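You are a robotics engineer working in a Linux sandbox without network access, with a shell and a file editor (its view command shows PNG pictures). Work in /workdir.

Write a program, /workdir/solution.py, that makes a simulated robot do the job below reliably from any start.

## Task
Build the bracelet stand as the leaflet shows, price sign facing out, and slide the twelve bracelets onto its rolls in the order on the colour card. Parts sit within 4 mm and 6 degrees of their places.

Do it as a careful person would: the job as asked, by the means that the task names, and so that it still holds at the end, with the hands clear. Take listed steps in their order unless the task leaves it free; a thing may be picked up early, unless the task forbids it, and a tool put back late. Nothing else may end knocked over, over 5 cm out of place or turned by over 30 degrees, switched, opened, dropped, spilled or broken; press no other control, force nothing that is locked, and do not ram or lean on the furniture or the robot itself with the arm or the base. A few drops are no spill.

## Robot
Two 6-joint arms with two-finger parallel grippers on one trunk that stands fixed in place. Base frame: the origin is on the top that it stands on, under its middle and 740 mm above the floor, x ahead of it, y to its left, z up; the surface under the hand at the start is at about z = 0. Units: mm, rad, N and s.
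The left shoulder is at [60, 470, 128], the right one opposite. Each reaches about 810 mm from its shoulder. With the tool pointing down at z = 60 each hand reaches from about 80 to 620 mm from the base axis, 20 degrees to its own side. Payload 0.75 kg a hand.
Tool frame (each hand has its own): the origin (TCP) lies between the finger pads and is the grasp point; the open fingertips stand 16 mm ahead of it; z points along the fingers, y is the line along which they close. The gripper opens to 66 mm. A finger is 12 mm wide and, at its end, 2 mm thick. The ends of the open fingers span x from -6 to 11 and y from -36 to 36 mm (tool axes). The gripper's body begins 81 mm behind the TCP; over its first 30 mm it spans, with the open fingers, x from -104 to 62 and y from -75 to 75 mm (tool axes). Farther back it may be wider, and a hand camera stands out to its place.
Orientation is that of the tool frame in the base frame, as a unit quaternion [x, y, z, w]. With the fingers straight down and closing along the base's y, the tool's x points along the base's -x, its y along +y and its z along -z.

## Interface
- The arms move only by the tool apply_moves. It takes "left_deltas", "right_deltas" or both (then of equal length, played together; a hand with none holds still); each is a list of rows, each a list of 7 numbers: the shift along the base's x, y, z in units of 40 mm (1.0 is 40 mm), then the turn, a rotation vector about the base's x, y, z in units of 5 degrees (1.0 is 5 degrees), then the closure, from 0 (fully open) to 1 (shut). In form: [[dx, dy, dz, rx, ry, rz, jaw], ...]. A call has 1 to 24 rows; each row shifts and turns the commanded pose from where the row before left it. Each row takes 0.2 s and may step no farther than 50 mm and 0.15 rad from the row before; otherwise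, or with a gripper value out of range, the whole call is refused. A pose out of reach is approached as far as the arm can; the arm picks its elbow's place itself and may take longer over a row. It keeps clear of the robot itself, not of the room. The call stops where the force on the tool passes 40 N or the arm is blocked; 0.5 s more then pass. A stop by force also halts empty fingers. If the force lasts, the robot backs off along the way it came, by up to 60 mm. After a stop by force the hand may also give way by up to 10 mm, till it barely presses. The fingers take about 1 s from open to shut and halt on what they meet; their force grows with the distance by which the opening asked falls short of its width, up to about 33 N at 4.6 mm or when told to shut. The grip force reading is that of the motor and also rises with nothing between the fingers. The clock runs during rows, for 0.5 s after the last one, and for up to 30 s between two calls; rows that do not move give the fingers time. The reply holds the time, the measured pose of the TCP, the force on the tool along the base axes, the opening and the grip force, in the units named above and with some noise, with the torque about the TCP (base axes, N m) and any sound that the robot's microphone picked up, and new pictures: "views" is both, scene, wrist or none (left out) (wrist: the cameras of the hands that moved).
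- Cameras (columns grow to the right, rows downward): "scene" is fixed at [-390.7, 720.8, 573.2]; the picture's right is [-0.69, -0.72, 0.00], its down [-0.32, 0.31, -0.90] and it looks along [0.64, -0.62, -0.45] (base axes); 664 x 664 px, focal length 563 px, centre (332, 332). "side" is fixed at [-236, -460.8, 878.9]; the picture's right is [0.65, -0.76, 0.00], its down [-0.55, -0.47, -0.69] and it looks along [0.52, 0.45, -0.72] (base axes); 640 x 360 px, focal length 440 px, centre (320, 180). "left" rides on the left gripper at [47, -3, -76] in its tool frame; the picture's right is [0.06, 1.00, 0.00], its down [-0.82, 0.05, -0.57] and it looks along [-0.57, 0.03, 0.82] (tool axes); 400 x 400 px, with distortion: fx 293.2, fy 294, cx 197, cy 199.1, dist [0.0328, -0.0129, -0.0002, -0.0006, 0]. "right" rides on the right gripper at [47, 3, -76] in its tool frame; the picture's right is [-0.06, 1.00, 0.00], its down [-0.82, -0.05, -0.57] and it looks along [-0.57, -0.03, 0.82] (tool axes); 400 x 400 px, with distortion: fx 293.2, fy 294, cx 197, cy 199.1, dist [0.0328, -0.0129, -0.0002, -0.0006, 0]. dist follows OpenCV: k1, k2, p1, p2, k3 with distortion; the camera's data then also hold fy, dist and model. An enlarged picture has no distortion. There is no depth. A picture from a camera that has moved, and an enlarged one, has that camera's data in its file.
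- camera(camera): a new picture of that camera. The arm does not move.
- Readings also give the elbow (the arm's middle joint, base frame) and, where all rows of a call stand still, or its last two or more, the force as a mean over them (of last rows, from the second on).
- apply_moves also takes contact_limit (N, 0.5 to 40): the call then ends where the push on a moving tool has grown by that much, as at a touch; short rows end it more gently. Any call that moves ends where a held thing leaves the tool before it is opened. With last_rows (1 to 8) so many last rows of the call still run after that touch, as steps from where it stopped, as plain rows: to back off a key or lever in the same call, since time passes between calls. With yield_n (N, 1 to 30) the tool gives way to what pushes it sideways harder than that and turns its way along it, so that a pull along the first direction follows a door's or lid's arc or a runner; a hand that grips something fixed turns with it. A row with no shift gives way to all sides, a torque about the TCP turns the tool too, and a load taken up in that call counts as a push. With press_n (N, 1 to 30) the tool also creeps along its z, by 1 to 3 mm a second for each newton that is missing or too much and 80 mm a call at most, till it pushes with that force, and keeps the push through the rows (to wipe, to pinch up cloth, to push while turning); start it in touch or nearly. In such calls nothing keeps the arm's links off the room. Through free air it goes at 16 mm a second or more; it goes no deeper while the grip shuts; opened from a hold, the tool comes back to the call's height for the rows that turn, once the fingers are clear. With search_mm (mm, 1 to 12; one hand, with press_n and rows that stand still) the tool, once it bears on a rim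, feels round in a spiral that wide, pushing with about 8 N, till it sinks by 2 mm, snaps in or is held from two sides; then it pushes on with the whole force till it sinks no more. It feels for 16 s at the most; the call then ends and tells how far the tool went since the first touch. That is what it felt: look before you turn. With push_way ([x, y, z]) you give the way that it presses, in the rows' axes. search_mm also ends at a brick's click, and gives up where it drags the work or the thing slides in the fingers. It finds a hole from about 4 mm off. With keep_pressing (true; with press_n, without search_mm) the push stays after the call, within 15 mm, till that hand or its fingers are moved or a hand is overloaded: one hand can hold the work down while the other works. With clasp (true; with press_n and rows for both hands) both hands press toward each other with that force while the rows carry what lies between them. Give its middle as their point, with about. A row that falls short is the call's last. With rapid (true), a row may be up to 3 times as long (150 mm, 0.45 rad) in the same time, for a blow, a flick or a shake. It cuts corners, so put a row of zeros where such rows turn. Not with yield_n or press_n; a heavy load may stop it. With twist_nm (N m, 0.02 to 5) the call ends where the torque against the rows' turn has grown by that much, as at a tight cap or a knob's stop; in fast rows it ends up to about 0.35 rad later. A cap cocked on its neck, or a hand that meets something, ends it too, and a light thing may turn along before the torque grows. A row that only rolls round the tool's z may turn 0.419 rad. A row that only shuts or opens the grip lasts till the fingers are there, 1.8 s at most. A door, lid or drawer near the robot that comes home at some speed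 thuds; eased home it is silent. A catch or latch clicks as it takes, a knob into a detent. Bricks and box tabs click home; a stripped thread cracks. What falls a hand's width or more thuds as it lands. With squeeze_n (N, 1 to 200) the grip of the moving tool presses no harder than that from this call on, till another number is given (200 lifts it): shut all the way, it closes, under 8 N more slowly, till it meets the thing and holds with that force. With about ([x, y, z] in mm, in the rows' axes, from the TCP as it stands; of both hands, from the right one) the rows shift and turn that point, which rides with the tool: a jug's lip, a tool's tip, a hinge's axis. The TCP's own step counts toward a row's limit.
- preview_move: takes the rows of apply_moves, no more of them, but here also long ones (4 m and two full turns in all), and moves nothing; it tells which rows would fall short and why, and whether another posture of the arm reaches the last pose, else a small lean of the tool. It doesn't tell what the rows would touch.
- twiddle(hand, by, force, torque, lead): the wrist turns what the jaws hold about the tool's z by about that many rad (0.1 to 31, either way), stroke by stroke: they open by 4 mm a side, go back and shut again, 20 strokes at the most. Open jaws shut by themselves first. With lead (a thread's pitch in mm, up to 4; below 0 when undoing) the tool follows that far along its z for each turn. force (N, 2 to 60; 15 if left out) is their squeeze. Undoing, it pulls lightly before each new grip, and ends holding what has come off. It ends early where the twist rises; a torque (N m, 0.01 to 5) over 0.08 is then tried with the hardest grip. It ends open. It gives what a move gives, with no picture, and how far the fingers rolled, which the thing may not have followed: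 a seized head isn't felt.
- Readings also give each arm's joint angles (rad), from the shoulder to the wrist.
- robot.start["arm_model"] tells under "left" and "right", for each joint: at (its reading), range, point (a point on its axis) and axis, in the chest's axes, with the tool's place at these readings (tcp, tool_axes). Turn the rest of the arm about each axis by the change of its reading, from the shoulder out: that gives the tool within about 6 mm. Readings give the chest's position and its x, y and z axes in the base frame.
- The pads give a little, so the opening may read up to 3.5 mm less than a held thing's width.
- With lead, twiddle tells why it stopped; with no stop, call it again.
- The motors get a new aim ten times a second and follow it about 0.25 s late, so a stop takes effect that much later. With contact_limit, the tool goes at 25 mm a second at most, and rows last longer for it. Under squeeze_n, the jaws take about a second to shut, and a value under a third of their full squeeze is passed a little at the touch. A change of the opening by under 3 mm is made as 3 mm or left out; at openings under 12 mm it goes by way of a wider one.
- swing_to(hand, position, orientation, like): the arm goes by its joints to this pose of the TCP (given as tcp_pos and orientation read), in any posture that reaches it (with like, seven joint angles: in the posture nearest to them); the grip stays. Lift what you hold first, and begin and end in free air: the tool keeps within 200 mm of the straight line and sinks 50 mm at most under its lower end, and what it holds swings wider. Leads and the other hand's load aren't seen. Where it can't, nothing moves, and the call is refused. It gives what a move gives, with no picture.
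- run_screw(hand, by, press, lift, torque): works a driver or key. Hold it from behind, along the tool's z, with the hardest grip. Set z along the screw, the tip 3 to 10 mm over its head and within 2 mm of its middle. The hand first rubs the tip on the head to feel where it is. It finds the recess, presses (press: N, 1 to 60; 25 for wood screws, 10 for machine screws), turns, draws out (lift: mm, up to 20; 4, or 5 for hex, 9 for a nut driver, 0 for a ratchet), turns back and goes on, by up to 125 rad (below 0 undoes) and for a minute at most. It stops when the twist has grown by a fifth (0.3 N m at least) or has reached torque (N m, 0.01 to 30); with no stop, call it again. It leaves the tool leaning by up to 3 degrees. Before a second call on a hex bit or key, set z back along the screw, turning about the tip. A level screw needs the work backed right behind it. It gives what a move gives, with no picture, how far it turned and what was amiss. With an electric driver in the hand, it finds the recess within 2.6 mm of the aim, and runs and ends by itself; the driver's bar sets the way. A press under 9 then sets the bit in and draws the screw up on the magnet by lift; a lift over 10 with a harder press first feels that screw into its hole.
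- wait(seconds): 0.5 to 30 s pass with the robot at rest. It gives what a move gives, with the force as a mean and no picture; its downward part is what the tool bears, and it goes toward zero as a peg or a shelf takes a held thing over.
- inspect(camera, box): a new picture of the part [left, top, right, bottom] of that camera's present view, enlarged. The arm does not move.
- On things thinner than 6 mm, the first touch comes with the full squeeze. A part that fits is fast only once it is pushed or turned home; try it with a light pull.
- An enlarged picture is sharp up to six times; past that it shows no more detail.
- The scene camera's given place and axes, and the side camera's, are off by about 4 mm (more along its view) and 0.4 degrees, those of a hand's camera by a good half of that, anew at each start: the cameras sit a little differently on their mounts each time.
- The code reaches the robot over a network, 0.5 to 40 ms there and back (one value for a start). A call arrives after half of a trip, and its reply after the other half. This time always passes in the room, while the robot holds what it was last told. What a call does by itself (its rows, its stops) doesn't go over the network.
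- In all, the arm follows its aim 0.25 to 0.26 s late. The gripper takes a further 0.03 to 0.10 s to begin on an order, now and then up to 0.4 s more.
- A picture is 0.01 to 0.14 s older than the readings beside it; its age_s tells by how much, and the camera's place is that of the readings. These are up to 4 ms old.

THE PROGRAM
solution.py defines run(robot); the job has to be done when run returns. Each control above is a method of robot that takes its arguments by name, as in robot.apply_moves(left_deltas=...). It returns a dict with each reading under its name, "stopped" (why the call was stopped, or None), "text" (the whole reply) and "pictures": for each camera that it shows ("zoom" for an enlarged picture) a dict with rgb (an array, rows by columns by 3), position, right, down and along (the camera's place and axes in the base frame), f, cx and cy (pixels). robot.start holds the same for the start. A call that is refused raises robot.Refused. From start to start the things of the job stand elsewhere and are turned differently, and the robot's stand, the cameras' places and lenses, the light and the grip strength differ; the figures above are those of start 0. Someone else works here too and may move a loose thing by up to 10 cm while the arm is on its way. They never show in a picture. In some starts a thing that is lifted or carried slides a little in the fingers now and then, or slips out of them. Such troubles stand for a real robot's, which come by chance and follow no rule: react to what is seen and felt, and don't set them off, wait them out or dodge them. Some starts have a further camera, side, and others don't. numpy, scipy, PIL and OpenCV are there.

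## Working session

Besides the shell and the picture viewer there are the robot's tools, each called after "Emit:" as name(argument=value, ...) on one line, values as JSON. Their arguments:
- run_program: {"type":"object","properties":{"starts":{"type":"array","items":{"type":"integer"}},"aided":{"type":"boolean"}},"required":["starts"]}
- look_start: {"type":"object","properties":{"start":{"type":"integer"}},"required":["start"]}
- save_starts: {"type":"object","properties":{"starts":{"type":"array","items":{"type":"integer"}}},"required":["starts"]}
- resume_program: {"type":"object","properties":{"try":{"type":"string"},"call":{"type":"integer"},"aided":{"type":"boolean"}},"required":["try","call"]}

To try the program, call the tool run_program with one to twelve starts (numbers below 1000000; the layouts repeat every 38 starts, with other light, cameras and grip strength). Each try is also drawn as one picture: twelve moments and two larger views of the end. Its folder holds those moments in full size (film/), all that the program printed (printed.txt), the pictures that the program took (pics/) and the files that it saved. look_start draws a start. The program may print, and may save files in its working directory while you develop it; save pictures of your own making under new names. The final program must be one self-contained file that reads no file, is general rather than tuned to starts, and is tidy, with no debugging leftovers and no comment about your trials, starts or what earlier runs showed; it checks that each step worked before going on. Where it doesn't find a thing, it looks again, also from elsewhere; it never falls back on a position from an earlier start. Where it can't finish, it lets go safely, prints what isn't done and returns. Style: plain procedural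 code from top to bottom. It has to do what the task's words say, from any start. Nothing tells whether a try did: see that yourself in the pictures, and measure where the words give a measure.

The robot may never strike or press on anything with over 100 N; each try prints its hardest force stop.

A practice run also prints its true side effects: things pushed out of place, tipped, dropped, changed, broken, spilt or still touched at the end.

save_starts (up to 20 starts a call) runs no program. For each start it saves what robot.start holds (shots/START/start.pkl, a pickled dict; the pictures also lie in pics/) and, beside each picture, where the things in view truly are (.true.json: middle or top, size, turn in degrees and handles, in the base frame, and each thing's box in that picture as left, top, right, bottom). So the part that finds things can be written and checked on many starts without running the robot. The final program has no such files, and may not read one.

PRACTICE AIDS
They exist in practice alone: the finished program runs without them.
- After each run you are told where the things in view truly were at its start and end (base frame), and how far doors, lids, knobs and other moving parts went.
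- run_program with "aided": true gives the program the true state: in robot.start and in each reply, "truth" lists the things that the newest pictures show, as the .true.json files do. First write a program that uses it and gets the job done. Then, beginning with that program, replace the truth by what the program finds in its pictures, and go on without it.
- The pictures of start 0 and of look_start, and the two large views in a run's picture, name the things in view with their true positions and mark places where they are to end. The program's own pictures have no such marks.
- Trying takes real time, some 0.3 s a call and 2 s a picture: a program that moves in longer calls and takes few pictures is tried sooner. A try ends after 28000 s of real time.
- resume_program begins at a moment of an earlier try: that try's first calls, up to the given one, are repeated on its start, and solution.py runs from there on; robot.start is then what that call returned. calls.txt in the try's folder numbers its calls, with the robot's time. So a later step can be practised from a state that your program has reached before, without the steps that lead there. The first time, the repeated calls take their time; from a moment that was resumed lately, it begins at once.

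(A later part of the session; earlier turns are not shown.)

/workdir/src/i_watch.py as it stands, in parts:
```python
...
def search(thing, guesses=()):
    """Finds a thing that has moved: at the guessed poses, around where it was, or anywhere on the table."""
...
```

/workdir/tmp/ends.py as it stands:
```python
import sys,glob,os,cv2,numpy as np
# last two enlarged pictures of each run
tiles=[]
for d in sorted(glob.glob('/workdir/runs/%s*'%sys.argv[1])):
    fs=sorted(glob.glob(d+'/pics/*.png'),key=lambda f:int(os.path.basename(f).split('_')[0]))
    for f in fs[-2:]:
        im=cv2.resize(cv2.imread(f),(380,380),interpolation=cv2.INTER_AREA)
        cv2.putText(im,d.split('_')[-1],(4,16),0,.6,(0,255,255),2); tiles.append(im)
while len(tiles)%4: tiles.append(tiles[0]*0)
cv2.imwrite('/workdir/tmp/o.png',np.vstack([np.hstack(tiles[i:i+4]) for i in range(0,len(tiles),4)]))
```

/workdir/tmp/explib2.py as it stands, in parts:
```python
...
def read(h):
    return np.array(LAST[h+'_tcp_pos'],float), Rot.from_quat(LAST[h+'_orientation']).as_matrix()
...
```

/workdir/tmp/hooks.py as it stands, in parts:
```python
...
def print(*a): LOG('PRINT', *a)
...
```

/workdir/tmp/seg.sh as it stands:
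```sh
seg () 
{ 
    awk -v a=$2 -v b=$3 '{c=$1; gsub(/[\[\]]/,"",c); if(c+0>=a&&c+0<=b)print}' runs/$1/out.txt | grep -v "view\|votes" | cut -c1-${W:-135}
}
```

```bash
cd /workdir; cat src/i_watch.py
```

```text
# ---------------------------------------------------------------- keeping track of things

ON_TABLE = (10, 10, 1, 0.5, 0.5, 5)
LEAST_PAINT = {'holder': 0, 'sign': 0.25, 'bracelet': 0.3}
# What tells a thing's sides apart: the turns that leave its outline as it is, points on its mark and beside
# it, the way they face, and how much brighter the mark is.
MARKS = {'sign': (np.array([np.eye(4), *turn(np.eye(3), np.pi)]), [(x, -8, 12) for x in range(-20, 21, 4)],
                  [(x, -8, -10) for x in range(-20, 21, 4)], -Y, 1),
         'roll': (turn(X, np.arange(4) * 90 * DEG), [(x, y, -21) for x in (-4, 0, 4) for y in (-4, 0, 4)],
                  [(x, y, -21) for x in (-4, 0, 4) for y in (-14, 14)], -Z, -1)}


def the(kind):
    for thing in THINGS:
        if thing['kind'] == kind:
            return thing
    raise Setback('the %s was not found' % kind)


def framework():
    """The posts and rolls that have been fitted."""
    return [thing for thing in THINGS if thing['fitted'] and thing['kind'] != 'bracelet']


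def name_of(thing):
    return ' '.join(filter(None, (thing['colour'], thing['kind'])))


def points_in(thing):
    spots = paint_spots(thing['kind'], thing['colour'])
    return apply(thing['pose'], np.vstack([cloud for name, cloud in spots.items() if name != 'bare']))


def set_pose(thing, pose):
    for part in THINGS:
        if part['on'] is thing or part['fitted'] and thing['kind'] == 'base':
            part['pose'] = pose @ inv(thing['pose']) @ part['pose']
    thing['pose'] = pose
    if thing['hand']:
        thing['grip'] = inv(tool_pose(thing['hand'])) @ pose


def painted_pose(thing, pictures, axes, spread):
    """The pose at which a thing covers its paint best; it may be off by a spread along and about some axes."""
    spots = paint_spots(thing['kind'], thing['colour'])
    layers = [{name: evidence(picture, name, [near for near in all_but(thing) if name in paints_of(near)]) for name in spots}
              for picture in pictures]
    spread, step = np.array(spread), np.zeros(6)
    for narrowing in (1, 0.3):
        steps = step + RANDOM.normal(0, narrowing * spread, (1500, 6))
        poses = axes @ frame(steps[:, :3], steps[:, 3:]) @ inv(axes) @ thing['pose']
        best = np.argmax(paint_scores(poses, spots, pictures, layers).mean(0) - 0.01 * norm(steps / spread, axis=1))
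        step = steps[best]
    return poses[best]


def refit(thing, pictures, spread, guesses=()):
    """Corrects a thing's pose if the pictures show its edges and its paint near it, or near one of the guesses."""
    best, others = (0, None, None), all_but(thing)
    for guess in guesses or [thing['pose']]:
        motion, share, doubt = align([dict(thing, pose=guess)], pictures, spread, others)
        points, values = points_in(dict(thing, pose=motion @ guess)), [0]
        for picture in pictures:
            own = np.max([paint(picture, name) for name in paints_of(thing)], 0)
            values += list(pixel_values(own, project(picture, points)[0])[in_sight(picture, points, others)])
        LOG('   refit', name_of(thing), difference(thing['pose'], motion @ guess) / np.repeat([1, DEG], 3), 'share %.2f paint %.2f doubt %.2f' % (share, np.mean(values), doubt))
        if share > 0.6 and np.mean(values) >= LEAST_PAINT.get(thing['kind'], 0.45) * (1 if share < 0.8 else 0.4):
            score = share + 0.3 * np.mean(values) + 0.04 * (guess is thing['pose'])
            best = max(best, (score, motion @ guess, doubt), key=lambda fit: fit[0])
    if best[1] is not None:
        set_pose(thing, best[1])
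        thing['doubt'] = best[2]
    return best[1] is not None


def refit_held(thing, pictures):
    """Refits a thing that may have slid between the pads. A post is too slim to show its heading, but lies flat on them."""
    slid = painted_pose(thing, pictures, tool_pose(thing['hand']), (20, 2, 20, 0.02, 0.25, 0.02))
    shown = refit(thing, pictures, (6, 6, 6, 5, 5, 4), [thing['pose'], slid])
    if 'post' in thing['kind']:
        closing = np.arctan2(thing['grip'][1, 1], thing['grip'][1, 0])
        set_pose(thing, thing['pose'] @ turn(Z, (closing + np.pi / 4) % (np.pi / 2) - np.pi / 4))
    return shown


def steady(picture, things):
    """The picture with its camera's pose corrected so that it shows the things where they are known to be."""
    fits = []
    for reach in (3, 2, 8, 5, 12):
        fits.append(align(things, [picture], np.minimum(reach * np.repeat([1, 0.35], 3), (12, 12, 12, 1.5, 1.5, 4)), all_but(*things)))
        if fits[-1][1] > 0.89:
            break
    motion, share, doubt = max(fits, key=lambda fit: fit[1])
    LOG('   camera', difference(things[0]['pose'], motion @ things[0]['pose']) / np.repeat([1, DEG], 3), 'share %.2f doubt %.2f' % (share, doubt), len(fits))
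    if share < 0.62:
        SHOW(picture, 'unsteady')
        return None
    return dict(picture, pose=inv(motion) @ picture['pose'], doubt=doubt + 5 * max(0.84 - share, 0))


def mark_votes(thing, pictures):
    """For each side that could bear a thing's mark: above 0 if the pictures show it there, below 0 if they show none."""
    turns, mark, beside, facing, brighter = MARKS[thing['kind']]
    votes = np.zeros(len(turns))
    for k, pose in enumerate(thing['pose'] @ turns):
        for picture in pictures:
            points = [apply(pose, cloud) for cloud in (mark, beside)]
            seen = [in_sight(picture, cloud, all_but(thing)) for cloud in points]
            if unit(picture['pose'][:3, 3] - pose[:3, 3]) @ pose[:3, :3] @ facing > 0.25 and min(map(np.mean, seen)) > 0.4:
                light = [np.percentile(pixel_values(picture['rgb'][..., 1], project(picture, cloud[shown])[0]), 50 + 20 * brighter) + 5
                         for cloud, shown in zip(points, seen)]
                votes[k] += np.clip(brighter * np.log(light[0] / light[1]) - 0.35, -0.35, 0.35)
    LOG('   votes', votes)
    return votes


def orient(thing, votes):
    """Turns a thing's pose so that its mark is on the likeliest side."""
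    poses = thing['pose'] @ MARKS[thing['kind']][0]
    set_pose(thing, poses[np.argmax(votes + 0.01 * poses[:, 2, 2])])


def view_things(hand, groups, distances, pitches, unlike=()):
    """Takes a hand's camera to where it sees most of each group of points; a group comes with the thing it lies in."""
    if not held_by(hand) and gap(hand) < 30:
        set_jaw(hand, 66)
    target = np.mean([points.mean(0) for points, _ in groups], 0)
    q, cameras = viewpoints(hand, target, distances, pitches)
    cost = 0.06 * norm((q - joints(hand)) * (2, 2, 2, 1, 1, 0.7), axis=1) + norm(cameras[:, :3, 3] - target, axis=1) / 1500
    for picture in unlike:
        alike = unit(cameras[:, :3, 3] - target) @ unit(picture['pose'][:3, 3] - target)
        cost += np.interp(alike, (0.3, 0.8, 0.95), (0, 0.75, 3))
    view, ranked = view_from(hand, np.eye(4)), []
    for k in np.argsort(cost)[:150]:
        if len(ranked) < 4 or cost[k] < sorted(ranked)[3][0]:
            seen = [in_sight(dict(view, pose=cameras[k]), points, all_but(thing)).mean() for points, thing in groups]
            ranked.append((cost[k] + 1.5 * (1 - min(seen)) + 0.5 * (1 - np.mean(seen)), k))
    for _, k in sorted(ranked)[:4]:
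        path = route(hand, q[k])
        if path is not None:
            return follow(hand, path)
    raise Setback('the %s hand finds no place to look from' % hand)


def free_hand(point):
    """The empty hand that is nearer to a point; the other one makes room."""
    hand = min(HANDS, key=lambda hand: norm(SHOULDER[hand] - point) + 1000 * (held_by(hand) is not None))
    go_home(other(hand))
    return hand


def examine(thing):
    """Refits, from two sides, a thing that may have come to rest askew or end for end."""
    hand, pictures = free_hand(thing['pose'][:3, 3]), []
    for pitches in ((35, 50), (55, 70)):
        view_things(hand, [(points_in(thing), thing)], (230, 290), pitches, pictures)
        pictures.append(look(hand))
    guesses = [thing['pose'], painted_pose(thing, pictures, frame(thing['pose'][:3, 3]), (12, 12, 12, 0.25, 0.25, 0.1))]
    ends = turn(X, np.array([0, np.pi] if 'post' in thing['kind'] else [0]))
    refit(thing, pictures[-1:], (4, 4, 4, 4, 4, 4), [guess @ end for guess in guesses for end in ends])
    SHOW(pictures[0], 'examine')
    SHOW(pictures[1], 'examine')


def search(thing, guesses=()):
    """Finds a thing that has moved: at the guessed poses, around where it was, or anywhere on the table."""
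    print('Looking for the', name_of(thing))
    around, pictures = thing['pose'][:3, 3] * (1, 1, 0) + RANDOM.normal(0, 45, (40, 3)) * (1, 1, 0) + 35 * Z, []
    hand = free_hand(around.mean(0))
    for attempt in range(5):
        if attempt < 3:
            view_things(hand, [(around, thing)], (300, 360), (50, 65, 80), pictures)
            pictures.append(look(hand))
        else:
            pictures += survey(SURVEYS[attempt - 3])
        SHOW(pictures[-1], 'search')
        if len(guesses) and attempt < 2 and refit(thing, pictures[-1:], (5, 5, 5, 2, 2, 4), guesses):
            break
        if thing['kind'] == 'base':
            poses = [picture['pose'] @ picture['base'][0] for picture in pictures[-14:] if sight_base(picture)[1] > 0.05]
            pose = on_table(place_of(poses[0]), RESTS['base'][0]) if poses else None
        else:
            pose = find(thing['kind'], pictures, thing['colour'], all_but(thing))
        if pose is not None:
            set_pose(thing, pose)
            if thing['kind'] in PUT_DOWN:
                examine(thing)
            break
    else:
        raise Setback('the %s is nowhere to be seen' % name_of(thing))
    thing['lost'] = False


def locate(thing, hand):
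    """Looks afresh at a loose thing and at what lies around it, from more sides if it has a mark to be found."""
    go_home(other(hand))
    pictures, votes = [], np.zeros(4)
    while len(pictures) < (3 if thing['kind'] in MARKS else 1) and votes.max() <= 0 and (votes < 0).sum() < 3:
        view_things(hand, [(points_in(thing), thing)], (230, 290), (40, 55) if thing['kind'] in MARKS else (55, 70, 82), pictures)
        picture = look(hand)
        pictures.append(picture)
        for near in all_but(thing) if len(pictures) == 1 else ():
            if near['kind'] in LOOSE and not near['fitted'] and distance_to(near, thing['pose'][None, :3, 3]) < 120:
                if in_sight(picture, points_in(near), all_but(near)).mean() > 0.6 and not refit(near, [picture], ON_TABLE):
                    pose = find(near['kind'], [picture], near['colour'], all_but(near))
                    near['pose'] = near['pose'] if pose is None else pose
        if not refit(thing, [picture], ON_TABLE):
            SHOW(picture, 'missed')
            thing['lost'] = True
            raise Setback('the %s is not where it was' % name_of(thing))
        SHOW(picture, 'locate')
        votes += mark_votes(thing, [picture]) if thing['kind'] in MARKS else 0
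    if thing['kind'] in MARKS:
        orient(thing, votes)


def measure(hand, things):
    """Measures things on or over the base from two sides or more. Tells whether the pictures show them all."""
    base, taken, pictures, shown = the('base'), [], [], False
    landmarks = [base] + (framework() if things[-1]['kind'] == 'bracelet' else [])
    groups = [(points_in(thing), thing) for thing in things]
    groups.append((apply(base['pose'], RANDOM.uniform(-1, 1, (30, 3)) * (70, 105, 0) + 16 * Z), None))
    while len(taken) < 5 and not (shown and things[-1]['doubt'] < 0.5):
        view_things(hand, groups, (220, 280, 360), (20, 32, 45, 58), taken)
        taken.append(look(hand, np.vstack([points for points, _ in groups])))
        picture = steady(taken[-1], landmarks)
        if picture and picture['doubt'] < 0.6 + 0.2 * len(taken):
            pictures.append(picture)
            shown = len(pictures) > 1 and all([refit_held(thing, pictures) if thing['hand']
                                               else refit(thing, pictures, (2, 2, 3, 1.5, 1.5, 3)) for thing in things])
    go_home(hand)
    if len(pictures) < 2:
        base['lost'] = True
        raise Setback('the base is not where it was')
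    if shown and things[-1]['kind'] in MARKS:
        orient(things[-1], mark_votes(things[-1], pictures) + (0.3, 0, 0, 0))
    SHOW(pictures[0], 'measure')
    SHOW(pictures[-1], 'measure')
    return shown
```

```bash
cd /workdir; cat src/k_build.py src/m_main.py
```

```text
# ---------------------------------------------------------------- fitting the parts

DEPTH = 20
TENON = 17
PEGS = {'short post': np.array([11, 11, 51]), 'tall post': np.array([11, 11, 88.5]), 'sign': np.array([30, 8, 22.5])}
SOCKETS = {'short post': -35, 'tall post': 65, 'sign': -85}
CORNERS = np.array([(1, 1), (1, -1), (-1, 1), (-1, -1)])
# The stages by which a peg is worked into its socket, as cocked takes them.
DIPS = [(-3.5, 1, 2.5, 0), (-4, 1, 0.5, 0.7), (-4.5, 1, -1.5, -0.7), (-5, 1, -3, 0.9), (-5.5, 0.8, -3.5, -0.9),
        (-6.5, 0.6, -3.5, 0.9), (-8.5, 0.3, -2.5, -0.7), (-12, 0, 0, 0)]
# Along a roll: the bracelets' places from left to right, where one is held before it goes on, and just after.
STATIONS = (-72, -50, -28, 28, 50, 72)
ENTRY = 122
ROLL_END = 78
HANG = BORE - 18
SKEW_ALLOWED = 1.6 * DEG
TURN_ALLOWED = {'short post': 8, 'tall post': 8, 'sign': 5, 'roll': 2.5, 'bracelet': 4}


def place_for(job):
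    """Where a job's part belongs, and the way from there out into the open."""
    base = the('base')['pose']
    if job['kind'] in PEGS:
        return base @ frame((0, SOCKETS[job['kind']], 15 - DEPTH + PEGS[job['kind']][2])), LIFT
    seat = job['on']['part']
    if job['kind'] == 'roll':
        top = apply(seat['pose'], [(PEGS[seat['kind']][2] - TENON + 21) * Z])[0]
        return frame(top - base[:3, 3]) @ base, LIFT
    centre = seat['pose'][:3, 3] + job['station'] * base[:3, 0]
    return frame(centre - base[:3, 3]) @ base, (np.sign(job['station']) * ENTRY - job['station']) * base[:3, 0]


def misplacement(thing, job):
    """By how many mm and degrees a thing is off its place."""
    place, _ = place_for(job)
    if thing['kind'] == 'bracelet':
        offset = apply(inv(place), [thing['pose'][:3, 3] + HANG * Z])[0]
        return norm(offset * (1, 1, 0.3)), np.arccos(min(1, abs(thing['pose'][:3, 0] @ place[:3, 0]))) / DEG
    steps = difference(place @ SYMMETRY[thing['kind']], thing['pose'])
    return norm(steps[0, :3]), norm(steps[:, 3:], axis=1).min() / DEG


def true_up(job):
    """Draws a fitted part toward its place, for its joint has less play than the pictures have doubt."""
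    if 'on' in job:
        true_up(job['on'])
    set_pose(job['part'], frame(0.6 * (place_for(job)[0] - job['part']['pose'])[:3, 3]) @ job['part']['pose'])


def check_hold(thing, before, place, carry):
    """Starts afresh if a thing is found to have turned far in the hand, or so that the hand has no room at its place."""
    cost = effort(thing['hand'], tool_for(thing, place[None]), thing['width'], carry, all_but(thing), leeway=2)
    if norm(difference(before, thing['pose'])[3:]) > 8 * DEG or cost[0] == np.inf:
        LOG('   slid in hand', difference(before, thing['pose']) / np.repeat([1, DEG], 3), cost)
        raise Setback('the %s has slid in the hand' % name_of(thing))


def lower(thing, goal, slack, speed=3):
    """Moves a held thing to a pose, and checks that nothing holds it up."""
    move(thing['hand'], tool_for(thing, goal), speed=speed)
    LOG('   lower', difference(goal, thing['pose']) / np.repeat([1, DEG], 3), READINGS[thing['hand'] + '_ft_force'])
    if thing['pose'][2, 3] - goal[2, 3] > slack:
        ease(thing['hand'])
        raise Setback('the %s does not go in' % name_of(thing))


def cocked(place, half, corner, height, share=1, inward=2.5, wiggle=0):
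    """The pose of a peg that leans, by a share, so that one corner of its foot leads. That corner is
    a height above the socket's rim and moved inward from the socket's corner; wiggle twists the foot by some mm."""
    lean = np.arctan(1.4 / half[:2]) * corner * share
    tip = np.r_[corner, -1] * half
    return (place @ frame(tip + np.r_[-inward * corner, DEPTH + height], (-lean[1], lean[0], 0)) @ frame(-tip)
            @ turn(Z, wiggle / half[0]))


def set_peg(thing, job):
    """Dips one corner of a post or the sign into its socket, wiggles it into the socket's corner and rights it."""
    hand, half, place = thing['hand'], PEGS[thing['kind']], easiest(thing, *place_for(job))
    leaning = tool_for(thing, np.array([cocked(place, half, corner, 0) for corner in CORNERS]))
    costs = effort(hand, leaning, thing['width'], 25 * Z, all_but(thing), leeway=1).clip(max=99) - joint_room(inverse(hand, leaning))
    corner = CORNERS[np.argmin(costs + 2 * (np.arange(4) != RANDOM.integers(4)) * (job['tries'] > 1))]

    def tool_at(*stage):
        return tool_for(thing, cocked(place, half, corner, *stage))

    travel(hand, inverse(hand, tool_at(22)))
    before = thing['pose']
    if not measure(other(hand), [thing]):
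        raise Setback('the %s does not show in the hand' % name_of(thing))
    check_hold(thing, before, place, LIFT)
    move(hand, tool_at(11), speed=6)
    WAY_OUT[hand] = frame(15 * Z) @ tool_pose(hand)
    settle(hand, tool_at(3), -Z, 1.5)
    move(hand, *[tool_at(*stage) for stage in DIPS], speed=2.5, in_touch=True)
    LOG('   dip', difference(place, thing['pose']) / np.repeat([1, DEG], 3), READINGS[hand + '_ft_force'])
    if thing['pose'][2, 3] - place[2, 3] > DEPTH - 3.5:
        raise Setback('the %s does not go in' % name_of(thing))
    WAY_OUT[hand] = tool_for(thing, frame(LIFT) @ place)
    for height, slack in ((6, 7), (1, 6)):
        lower(thing, frame(height * Z) @ place, slack)
    let_go(thing)
    thing['pose'] = place
    return measure(hand, [thing])


def set_roll(roll, job):
    """Lowers a roll onto the tenon of its post."""
    hand, post = roll['hand'], job['on']['part']
    way_round = inv(place_for(job)[0]) @ easiest(roll, *place_for(job))
    travel(hand, inverse(hand, tool_for(roll, frame((TENON + 22) * Z) @ place_for(job)[0] @ way_round)))
    before = roll['pose']
    if not measure(other(hand), [post, roll]):
        raise Setback('the roll and its post do not show')
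    place = place_for(job)[0] @ way_round
    check_hold(roll, before, place, LIFT)
    move(hand, tool_for(roll, frame((TENON + 11) * Z) @ place), speed=6)
    WAY_OUT[hand] = tool_for(roll, frame(LIFT) @ place)
    settle(hand, tool_for(roll, frame((TENON + 5) * Z) @ place), -Z, 1.2)
    for height, slack in ((TENON, 12), (TENON - 4, 9), (TENON - 8, 6.5), (4, 7), (0.5, 6)):
        lower(roll, frame(height * Z) @ place, slack)
    let_go(roll)
    roll['pose'] = place
    return measure(hand, [post, roll])


def skew(roll):
    """The angle by which a roll's heading differs from the base's."""
    return (place_of(roll['pose'])[2] - place_of(the('base')['pose'])[2] + np.pi / 2) % np.pi - np.pi / 2


def thread(ring, job):
    """Slides a bracelet along its roll without touching it, and hangs it at its place."""
    hand, roll, station = ring['hand'], job['on']['part'], abs(job['station'])
    stand = [roll, the('base')] + [thing for thing in framework() if thing['kind'] in PEGS]
    place, carry = place_for(job)
    place, outward = easiest(ring, place, carry), unit(carry)

    def on_roll(along, height=0):
        swing = motion_about(roll['pose'][:3, 3], np.r_[np.zeros(5), skew(roll)])
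        return swing @ frame((along - station) * outward + height * Z) @ place

    def slide(start, end):
        for along in np.linspace(start, end, int((start - end) / 15) + 2)[1:]:
            move(hand, tool_for(ring, on_roll(along)), speed=6)
            LOG('   slid', along, difference(on_roll(along), ring['pose'])[:3])
            if norm(difference(on_roll(along), ring['pose'])[:3]) > HANG:
                raise Setback('the %s does not go onto the roll' % name_of(ring))

    def sight(*spreads):
        """Measures the bracelet against the stand with the hand's own camera. Tells whether both show well."""
        picture = steady(look(hand), stand)
        if picture is None or picture['doubt'] > 1.5:
            return False
        set_pose(ring, picture['pose'] @ inv(ring['eye']) @ ring['grip'])
        ring['eye'] = inv(tool_pose(hand)) @ picture['pose']
        in_view = in_sight(picture, points_in(ring), all_but(ring)).mean() > 0.15
        shown = in_view and any(refit(ring, [picture], np.full(6, spread)) for spread in spreads)
        SHOW(picture, 'bracelet' if shown else 'no bracelet')
        check_hold(ring, on_roll(ENTRY), place, carry)
        return shown and picture['doubt'] < 1

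    def check_roll():
        roll['lost'] = not measure(other(hand), [roll])
        LOG('   skew', skew(roll) / DEG)
        if roll['lost']:
            raise Setback('the roll does not show on its post')
        true_up(job['on'])

    travel(hand, inverse(hand, tool_for(ring, on_roll(ENTRY))))
    if job['tries'] > 1 or job['station'] == STATIONS[-1]:
        check_roll()
    if not sight(5) and not measure(other(hand), [ring]):
        raise Setback('the %s does not show in the hand' % name_of(ring))
    check_hold(ring, on_roll(ENTRY), place, carry)
    move(hand, tool_for(ring, on_roll(ENTRY - 4)), speed=8)
    WAY_OUT[hand] = tool_for(ring, on_roll(ENTRY))
    settle(hand, tool_for(ring, on_roll(ENTRY - 10)), -outward, 3)
    slide(ENTRY - 10, ROLL_END)
    sight(2, 5)
    for _ in range(3):
        if abs(skew(roll)) > SKEW_ALLOWED:
            aside = -np.sign(skew(roll)) * HANG * np.cross(Z, outward)
            for _ in range(2):
                move(hand, tool_for(ring, frame((ROLL_END - station) * outward + aside) @ place), speed=2)
            move(hand, tool_for(ring, frame(-0.8 * aside) @ ring['pose']), speed=3)
            check_roll()
            WAY_OUT[hand] = tool_for(ring, on_roll(ENTRY))
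            sight(2, 5)
    if station < max(STATIONS):
        slide(ROLL_END, station + 8)
        sight(2, 5)
    for _ in range(5):
        move(hand, tool_for(ring, on_roll(station, 3 - HANG)), speed=3)
        LOG('   hung', difference(on_roll(station), ring['pose'])[:3])
        if abs(difference(on_roll(station), ring['pose'])[:3] @ outward) < 0.8:
            break
    let_go(ring)
    ring.update(pose=on_roll(station, -HANG), on=roll)
    return measure(hand, [ring])


def landings(thing, job):
    """Where on the stand a part may have come to rest."""
    place, carry = place_for(job)
    if norm((thing['pose'] - place)[:2, 3]) > norm(carry) + 40:
        return []
    if thing['kind'] == 'bracelet':
        return [frame(unit(carry) * step - HANG * Z) @ place for step in np.arange(0, 92 - abs(job['station']), 8)]
    return [place]


def fetch(job):
    """Takes the job's part, or the handier of two alike, so that it can be brought to its place."""
    place, carry = place_for(job)
    parts = [thing for thing in THINGS if (thing['kind'], thing['colour']) == (job['kind'], job['colour']) and not thing['fitted']]
    if not parts:
        return take_stock([], [(job['kind'], job['colour'])])
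    _, hand, thing, _ = best_plan([job['part']] if 'part' in job else parts, LIFT, place, carry)
    job['part'] = thing
    on_stand = misplacement(thing, job)[0] < norm(carry) - 20
    if not on_stand:
        locate(thing, hand)
    lift = carry + HANG * Z if on_stand else LIFT
    _, hand, _, option = best_plan([thing], lift, place, carry)
    if option is None:
        return shift(thing, lift, lambda leeway: best_plan([thing], LIFT, place, carry, leeway)[3])
    take(hand, thing, option, lift)


def advance(job):
    """Does what comes next for a job. Tells whether the pictures show its part in its place."""
    thing = job.get('part')
    if thing and thing['lost']:
        search(thing, landings(thing, job))
        if misplacement(thing, job)[0] < 15:
            thing['lost'] = True
            thing['lost'] = not measure(free_hand(thing['pose'][:3, 3]), [thing])
            if thing['lost']:
                return False
    if not (thing and thing['hand']):
        if thing:
            off, turned = misplacement(thing, job)
            leeway = 0.3 * np.clip(job['tries'] - 1, 0, 4)
            LOG('   off by %.1f mm %.1f deg' % (off, turned))
            thing['fitted'] = off < 2.5 + leeway and turned < TURN_ALLOWED[thing['kind']] + leeway
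            if thing['fitted']:
                if thing['kind'] != 'bracelet':
                    true_up(job)
                return True
        fetch(job)
    elif easiest(thing, *place_for(job)) is None or job['tries'] >= job['regripped'] + 3:
        job['regripped'] = job['tries']
        shift(thing, LIFT, lambda leeway: best_plan([thing], LIFT, *place_for(job), leeway)[3])
    else:
        job['tries'] += 1
        thing['lost'] = not {'roll': set_roll, 'bracelet': thread}.get(job['kind'], set_peg)(thing, job)
    return False


def plan_jobs(colours):
    """The steps of the leaflet. The bracelets go on from the middle outward, on each side in turn."""
    jobs = []
    for level, kind in enumerate(('short post', 'tall post')):
        post = {'kind': kind}
        roll = {'kind': 'roll', 'on': post}
        jobs += [post, roll] + [{'kind': 'bracelet', 'colour': colours[6 * level + k], 'on': roll, 'station': STATIONS[k]}
                                for k in (2, 3, 1, 4, 0, 5)]
    jobs.append({'kind': 'sign'})
    for job in jobs:
        job.update(colour=job.get('colour'), tries=0, regripped=0)
    return jobs


# ---------------------------------------------------------------- the job

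def read_card():
    """The bracelets' colours from left to right, for the lower roll and then the upper one."""
    card, pictures, votes = the('card'), [], np.zeros((len(CARD_BARS), len(COLOURS)))
    spots = np.array(CARD_BARS)[:, None] + RANDOM.uniform(-1, 1, (20, 3)) * (4, 0, 10) - 1.5 * Y
    hand = free_hand(card['pose'][:3, 3])
    for _ in range(5):
        view_things(hand, [(apply(card['pose'], spots.reshape(-1, 3)), None)], (300, 360), (35, 50), pictures)
        pictures.append(look(hand))
        if not refit(card, pictures[-1:], (10, 10, 3, 1, 1, 4)):
            pose = find('card', pictures[-1:], known=all_but(card))
            if pose is None:
                continue
            card['pose'] = pose
        SHOW(pictures[-1], 'card')
        for vote, points in zip(votes, apply(card['pose'], spots)):
            pixels = project(pictures[-1], points[in_sight(pictures[-1], points, all_but(card))])[0]
            vote += [pixel_values(paint(pictures[-1], colour), pixels).sum() / len(points) for colour in COLOURS]
        colours, ranked = [COLOURS[k] for k in votes.argmax(1)], np.sort(votes)
        LOG('card', colours, ranked[:, -1], ranked[:, -2])
        if sorted(colours) == sorted(COLOURS * 2) and (ranked[:, -1] > 2 * ranked[:, -2] + 0.3).all():
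            return colours
    raise Setback('the colour card cannot be read')


def stand_clear():
    """Puts down what the hands still hold, and takes them away from the work."""
    recover()
    KEEP_FREE.clear()
    for hand in HANDS:
        for spot in free_spots(held_by(hand))[:40] if held_by(hand) else ():
            try:
                if held_by(hand) and easiest(held_by(hand), spot, LIFT) is not None:
                    put_down(held_by(hand), spot)
            except Setback:
                recover()
        try:
            go_home(hand)
        except Setback as setback:
            print('Not done:', setback)


def run(robot):
    global ROBOT
    ROBOT = robot
    READINGS.update({name: value for name, value in robot.start.items() if name.startswith(HANDS)})
    jobs = []
    try:
        take_stock(get_bearings(), STOCK)
        jobs = plan_jobs(read_card())
        dump('s%d.pkl' % _N[0], jobs)
        if not persist(make_room, {'tows': 0}):
            stand_clear()
        for thing in THINGS:
            if thing['kind'] in ('roll', 'bracelet', 'sign') and not persist(keep_in_reach, {'part': thing}, patience=2):
                stand_clear()
        dump('s%d.pkl' % _N[0], jobs)
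        for job in jobs:
            LOG('==', name_of(job), job.get('station', ''))
            if not persist(advance, job):
                raise Setback('the %s could not be fitted' % name_of(job))
            dump('s%d.pkl' % _N[0], jobs)
        print('The stand is built.')
    except Setback as setback:
        undone = [name_of(job) for job in jobs if not job.get('part', {}).get('fitted')]
        print('Stopped: %s. Not done: %s.' % (setback, ', '.join(undone) or 'the whole job'))
    stand_clear()
```

```bash
cd /workdir; . tmp/seg.sh; seg 037_start23 252 284; python3 tmp/ends.py 037
```

```text
[252]    slid 36.0 [ 0.29  0.11 -0.89]
[253]    camera [ 0.23 -0.52  1.63 -0.84  0.33  0.19] share 0.95 doubt 0.19 1
[253]    refit red bracelet [ 0.26 -0.13  0.49 -0.26 -0.71 -0.47] share 0.98 paint 0.84 doubt 0.29
[254]    hung [-0.35 -0.6  -3.01]
[258]    camera [ 0.6   0.16  1.92 -0.01 -0.09 -0.33] share 0.93 doubt 0.24 1
[261]    camera [-0.19  0.12  1.78  0.63  0.21  0.15] share 0.89 doubt 0.17 1
[261]    refit red bracelet [ 0.92 -0.09 -0.63 -0.07 -0.19 -0.71] share 0.80 paint 0.82 doubt 0.16
[263]    off by 0.9 mm 0.3 deg
[263] == orange bracelet -50
[265]    refit rack [ 0.5  -0.22 -0.12  0.27  0.09  0.11] share 0.68 paint 0.89 doubt 0.62
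[265]    refit orange bracelet [-3.6   1.53 -0.67 -0.03 -0.07 -0.  ] share 0.98 paint 0.83 doubt 0.73
[268]    refit orange bracelet [14.13  2.4  -4.47  0.69 -0.95 -0.  ] share 0.75 paint 0.86 doubt 0.66
[271] stopped: stopped in row 3 (right hand): the force on the tool passed its limit at 46 N (the readings are from after the stop); th
[271] PRINT Trying again: the right hand was stopped
[274]    off by 319.4 mm 89.9 deg
[276]    refit rack [-1.41  1.3  -0.27 -0.04 -0.52 -0.41] share 0.96 paint 0.72 doubt 0.55
[276]    refit teal bracelet [ 1.46  1.26 -0.54  0.06  0.2  -0.02] share 0.92 paint 0.91 doubt 0.76
[276]    refit orange bracelet [ 4.14  0.8  -0.53  0.09  0.35  0.  ] share 0.76 paint 0.84 doubt 0.80
[279]    refit orange bracelet [-4.39  0.55  1.27 -0.04 -0.88 -0.01] share 0.88 paint 0.91 doubt 0.46
[282]    at grasp [ 0.27 -0.33  0.67] dislike 0.4444444444444444
[283]    gripped 54.7 11.9
```

View /workdir/tmp/o.png

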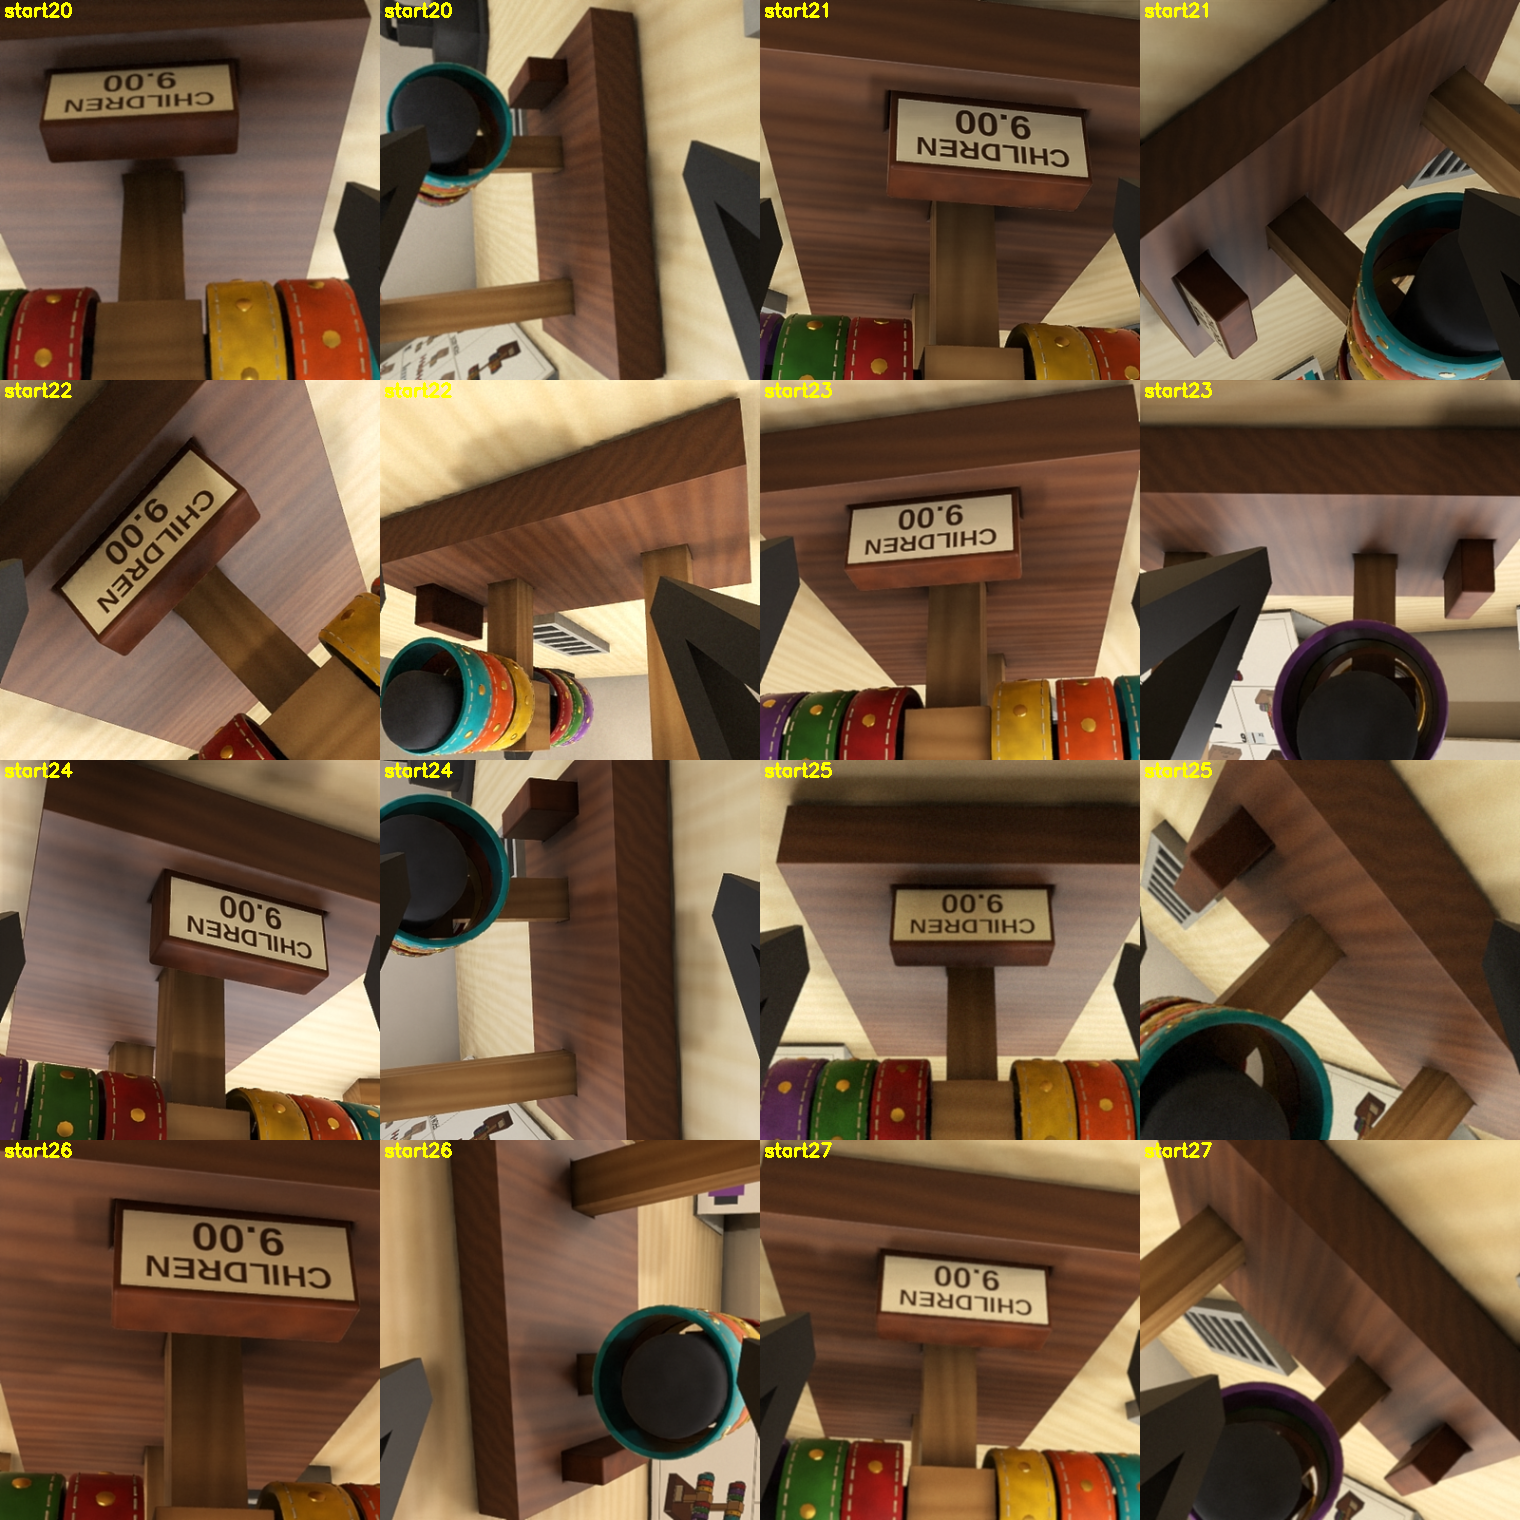

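```bash
cd /workdir; ls runs | tail -30; cat > tmp/t50.py <<'E'
import glob,re,numpy as np,sys
rows=[]
for f in sorted(glob.glob('/workdir/runs/03[2-7]*/out.txt')+glob.glob('/workdir/runs/03[2-7]*/*/out.txt')):
    L=open(f).read().splitlines()
    for i,l in enumerate(L):
        if 'at grasp' in l and 'refit' in L[i-1]:
            m=re.search(r'refit (.*) \[(.*)\] share (\S+) paint (\S+) doubt (\S+)',L[i-1])
            v=np.array(m.group(2).split(),float)
            g=np.array(re.search(r'grasp \[(.*)\]',l).group(1).split(),float)
            nxt=L[i+1]
            rows.append((f.split('/')[3],L[i-1].split()[0],m.group(1),v,float(m.group(3)),float(m.group(5)),g,nxt))
print(len(rows))
n=np.array([np.linalg.norm(r[3][:3]) for r in rows]); z=np.array([r[3][2] for r in rows]); s=np.array([r[4] for r in rows])
print('jump',np.percentile(n,[50,90,97,99,100])); print('z',np.percentile(z,[0,1,3,10,50,90,97,99,100])); print('share',np.percentile(s,[0,1,3,10,50]))
for r in rows:
    if np.linalg.norm(r[3][:3])>7 or r[4]<0.78 or abs(r[3][2])>4: print(r)
E
python3 tmp/t50.py
```

```text
034_start76
034_start78
034_start84
034_start85
034_start87
034_start89
034_start90
034_start92
035_start39
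035_start41
035_start44
035_start45
035_start48
035_start50
036_start41
036_start44
036_start48
036_start50
036_start53
036_start57
037_start20
037_start21
037_start22
037_start23
037_start24
037_start25
037_start26
037_start27
x034_93
x034_94
0Traceback (most recent call last):
  File "/workdir/tmp/t50.py", line 14, in <module>
    print('jump',np.percentile(n,[50,90,97,99,100])); print('z',np.percentile(z,[0,1,3,10,50,90,97,99,100])); print('share',np.percentile(s,[0,1,3,10,50]))
                 ~~~~~~~~~~~~~^^^^^^^^^^^^^^^^^^^^^
    return _quantile_unchecked(
        a, q, axis, out, overwrite_input, method, keepdims, weights)
    return _ureduce(a,
                    func=_quantile_ureduce_func,
    ...<5 lines>...
                    overwrite_input=overwrite_input,
                    method=method)
    r = func(a, **kwargs)
    result = _quantile(arr,
                       quantiles=q,
    ...<2 lines>...
                       out=out,
                       weights=wgt)
    slices_having_nans = np.isnan(arr[-1, ...])
                                  ~~~^^^^^^^^^
IndexError: index -1 is out of bounds for axis 0 with size 0
```

```bash
cd /workdir; cat src/h_grasp.py; sed -n 1,120p src/f_motion.py
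```

```text
# ---------------------------------------------------------------- choosing a grasp

STAND_OFF = 60
LIFT = 45 * Z


def grasp(point, closing, pointing, tilt, depth, width, dislike=0.0):
    """A way to hold a thing: the tool's pose in the thing's frame, tilted about the line of closing."""
    pose = frame(point)
    pose[:3, :3] = np.c_[np.cross(closing, pointing), closing, pointing]
    return {'pose': pose @ turn(Y, tilt * DEG) @ frame((-2.5, 0, -depth)), 'width': width, 'dislike': dislike}


def post_grasps(heights):
    return [grasp(height * Z, Y, -Z, tilt, 4, 22, abs(abs(tilt) - 35) / 40 + rank * 0.3)
            for rank, height in enumerate(heights) for tilt in (0, 20, -20, 35, -35, 50, -50, 65, -65, 80, -80)]


GRASPS = {
    'short post': post_grasps((5, 18)),
    'tall post': post_grasps((5, 30, 55)),
    'roll': [grasp(2 * Z, Y, -Z, tilt, 4, 42, abs(tilt) / 45) for tilt in range(-45, 46, 15)]
    + [grasp(x * X, (0, np.cos(spin), np.sin(spin)), (0, np.sin(spin), -np.cos(spin)), tilt, 8, 36, 2 + abs(tilt) / 200)
       for x in (-30, 30) for tilt in (-45, -25, 0, 25, 45) for spin in np.arange(16) * 22.5 * DEG],
    'bracelet': [grasp(3.5 * np.cos(tilt * DEG) * X, Y, -X, tilt, 9, 56, abs(abs(tilt) - 25) / 45 + (0 < tilt < 50) * 1.5)
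                 for tilt in range(-90, 91, 15)]
    + [grasp(4 * X + 26.5 * Y, Y, -X, tilt, 10, 3, 4) for tilt in (-40, -20, 0, 20, 40)],
    'sign': [grasp(14 * Z, side * X, -Z, tilt, 11, 60, abs(tilt) / 90) for side in (-1, 1) for tilt in range(-60, 61, 10)]
    + [grasp(12 * Z, side * Y, -Z, tilt, 8, 16, 1) for side in (-1, 1) for tilt in range(-60, 61, 15)],
}
# The turns after which a thing looks and fits as before.
QUARTERS = turn(Z, np.arange(4) * 90 * DEG)
SPINS = turn(X, np.arange(24) * 15 * DEG)
SYMMETRY = {'short post': QUARTERS, 'tall post': QUARTERS, 'roll': QUARTERS[::2], 'sign': QUARTERS[:1],
            'bracelet': np.concatenate([SPINS, QUARTERS[2] @ SPINS])}


def opening_for(width):
    return min(66, width + 20)


def padded_balls(opening):
    """The gripper's balls, grown by how far each strays when the hand is tilted to right what it holds."""
    balls = hand_balls(opening)
    balls[:, 3] += 0.06 * (norm(balls[:, :3], axis=1) - 40).clip(0)
    return balls


def effort(hand, tools, width, carry, things, leeway=0):
    """How awkward it is to grip or let go at tool poses; the load comes or goes along carry.

    A leeway of 1 uses up the margins that a plan keeps for a thing that lies a little off in the hand.
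    """
    cost = np.full(len(tools), np.inf)
    shares = np.array([0, 0.25, 0.6, 1])[:, None, None]
    empty, loaded = (inverse(hand, ways) for ways in (tools @ frame(-STAND_OFF * shares * Z), frame(shares * carry) @ tools))
    both = np.concatenate([empty, loaded])
    room = joint_room(both).min(0)
    able = (room > -0.08 * leeway) & (np.ptp(both, axis=0).max(1) < 1.3)
    if able.any():
        clear = np.minimum(*[clearance(hand, q[:, able].reshape(-1, 6), padded_balls(opening), things, False).reshape(4, -1).min(0)
                             for q, opening in ((empty, opening_for(width)), (loaded, width + 4))])
        q = empty[0, able]
        cost[able] = (np.where(clear > 0.5 - 2 * leeway, 4 / (clear.clip(0.5) + 1), np.inf) + 5 * (0.45 - room[able]).clip(0)
                      + 0.15 * np.abs(q[:, 3]) + 0.1 * np.abs(q[:, 5]))
    return cost


def fits(kind, option):
    """Whether nothing but the pads touches a thing that is held in this way."""
    balls = hand_balls(option['width'] + 4)
    return (distance_to({'kind': kind, 'pose': inv(option['pose'])}, balls[:, :3]) > balls[:, 3]).all()


def best_grasp(hand, thing, lift, place, carry, leeway):
    """The cheapest way for a hand to take a thing and bring it to a place: its cost and the grasp."""
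    turns, best = SYMMETRY[thing['kind']], (np.inf, None)
    others = all_but(thing, held_by(hand))
    for option in sorted(GRASPS[thing['kind']], key=lambda option: option['dislike']):
        if option['dislike'] > best[0] or not fits(thing['kind'], option):
            continue
        tools = thing['pose'] @ turns @ option['pose']
        taking = effort(hand, tools, option['width'], lift, others, leeway)
        taking += sum(1.5 * (norm(difference(tool, tools)[:, 3:], axis=1) < 0.5) for tool in thing['failed grasps'])
        cost = option['dislike'] + taking.min()
        if cost < best[0]:
            cost += effort(hand, place @ turns @ option['pose'], option['width'], carry, others).min()
        if cost < best[0]:
            best = cost, dict(option, pose=turns[taking.argmin()] @ option['pose'])
    return best


# ---------------------------------------------------------------- moving

WALL, SIDE_WALLS = 690, 660
LIMITS = {'floor': 0, 'wall': WALL}


def call(control, **arguments):
    try:
        reply = getattr(ROBOT, control)(**arguments)
    except ROBOT.Refused as refusal:
        raise Setback('a call was refused: %s' % refusal)
    READINGS.update({name: value for name, value in reply.items() if name.startswith(HANDS)})
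    for thing in THINGS:
        if thing['hand']:
            thing['pose'] = tool_pose(thing['hand']) @ thing['grip']
    return reply


def held_by(hand):
    return next((thing for thing in THINGS if thing['hand'] == hand), None)


def clearance(hand, q, in_hand, things, mind_other=True):
    """For each row of joint angles, the least distance of the arm from things, table, wall and other arm."""
    centres, radii = arm_balls(hand, q, in_hand)
    x, y, z = np.moveaxis(centres, -1, 0)
    room = np.min([z - LIMITS['floor'], LIMITS['wall'] - x, SIDE_WALLS - np.abs(y)], 0) - radii
    for thing in things:
        near = ((centres - thing['pose'][:3, 3]) ** 2).sum(-1) < (radius_of(thing['kind']) + radii + 30) ** 2
        if near.any():
            room[near] = np.minimum(room[near], distance_to(thing, centres[near]) - np.broadcast_to(radii, near.shape)[near])
    if mind_other:
        theirs, their_radii = present_balls(other(hand))
        mine, big = radii > 9, their_radii > 9
        apart = cdist(centres[:, mine].reshape(-1, 3), theirs[big]) - their_radii[big]
        room[:, mine] = np.minimum(room[:, mine], apart.min(1).reshape(len(q), -1) - radii[mine] - 15)
    return room.min(1).clip(max=30)


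def carried_balls(hand):
    """The gripper's balls and points on what it holds."""
    balls, thing = hand_balls(gap(hand)), held_by(hand)
    for form, centre, half, _ in PARTS[thing['kind']] if thing else ():
        corners = corners_of(form, centre, half)
        points = apply(thing['grip'], np.vstack([corners, (corners + np.roll(corners, 1, 0)) / 2, (corners + centre) / 2]))
        balls = np.vstack([balls, np.c_[points, np.zeros(len(points))]])
    return balls


def leg(hand, start, end, pace=1.0):
    """Joint angles for each row of a move that is straight in the joints and eases in and out."""
    poses = forward(hand, np.linspace(start, end, 21))
    steps = difference(poses[:-1], poses[1:])
    longest = max(norm(steps[:, :3], axis=1).max() / 44, norm(steps[:, 3:], axis=1).max() / 0.13)
    share = np.linspace(0, 1, int(20 * longest * 1.35 / pace) + 2)[1:]
    return start + np.outer(share - 0.35 * np.sin(2 * np.pi * share) / (2 * np.pi), end - start)


def route(hand, goal, margin=22):
    """A path in joint angles that keeps clear of everything, or None. Trees of free legs grow from both ends."""
    balls, things = carried_balls(hand), all_but(held_by(hand))
    ends = np.array([joints(hand), goal])
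    tools, tight = forward(hand, ends), clearance(hand, ends, balls, things)

    def is_clear(a, b):
        path = np.vstack([a, leg(hand, a, b, 0.4)])
        away = cdist(forward(hand, path)[:, :3, 3], tools[:, :3, 3]) + 30 * cdist(path, ends)
        return (clearance(hand, path, balls, things) >= np.minimum((tight - 2 + 0.15 * away).min(1), margin)).all()

    trees = [[[end]] for end in ends]
    for attempt in range(500):
        own, far = trees[attempt % 2], trees[1 - attempt % 2]
        branch = own[-1 if attempt < 10 else RANDOM.integers(len(own))]
        if attempt > 0:
            shift = 50 * Z if attempt < 10 else RANDOM.normal(30 * Z, 50)
            step = inverse(hand, frame(shift) @ forward(hand, branch[-1]))
            if attempt >= 10 and attempt % 3 or joint_room(step) < 0 or np.abs(step - branch[-1]).max() > 0.8:
                step = branch[-1] + RANDOM.uniform(0, 0.6) * (HOME[hand] - branch[-1]) + RANDOM.normal(0, 0.15, 6)
            if joint_room(step) < 0 or not is_clear(branch[-1], step):
                continue
            branch = branch + [step]
            own.append(branch)
        nearest = min(far, key=lambda twig: norm(twig[-1] - branch[-1]) - 0.1 * len(twig))
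        if is_clear(branch[-1], nearest[-1]):
            stops, legs = (branch + nearest[::-1])[::-1 if attempt % 2 else 1], []
            while len(stops) > 1:
                k = next(k for k in range(len(stops) - 1, 0, -1) if k == 1 or is_clear(stops[0], stops[k]))
                legs.append(leg(hand, stops[0], stops[k]))
                stops = stops[k:]
            return np.vstack(legs)
    return None


def play(paths, rest=0, in_touch=False, **options):
    """Sends the hands along paths of joint angles; tells whether they got to the end.

    In free air the rows count from where a hand is read to be, in touch from where it was last aimed.
    Each joint is aimed against its sag, and ahead by its trail for as long as it moves.
    """
    rows, count = {}, max(len(path) + 2 * bool(len(path)) for path in paths.values()) + rest
    for hand, path in paths.items():
        stops = np.vstack([AIM[hand] if in_touch else joints(hand), np.reshape(path, (-1, 6))])
        AIM[hand] = stops[-1] if len(path) else AIM.get(hand)
        load, moving = loads(hand, stops), np.clip(np.diff(stops, axis=0, prepend=stops[:1]) / 0.0007, -1, 1)
        stops = stops - SAG * load - JOINT_ERROR[hand]
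        aims = stops + (TRAIL + TRAIL_UNDER_LOAD * np.abs(load)) * moving
        poses = forward(hand, np.vstack([aims, aims[-1], [stops[-1]] * count])[:count + 1])
        steps = difference(poses[:-1], poses[1:]) / np.repeat([40, 5 * DEG], 3)
        rows[hand + '_deltas'] = np.c_[steps.round(6), np.full(count, JAW[hand])].tolist()
    for first in range(0, count, 24):
        reply = call('apply_moves', **{name: part[first:first + 24] for name, part in rows.items()}, **options)
        if reply['stopped']:
            LOG('stopped:', reply['stopped'])
            AIM.update({hand: joints(hand) for hand in paths})
            return False
    return True
```

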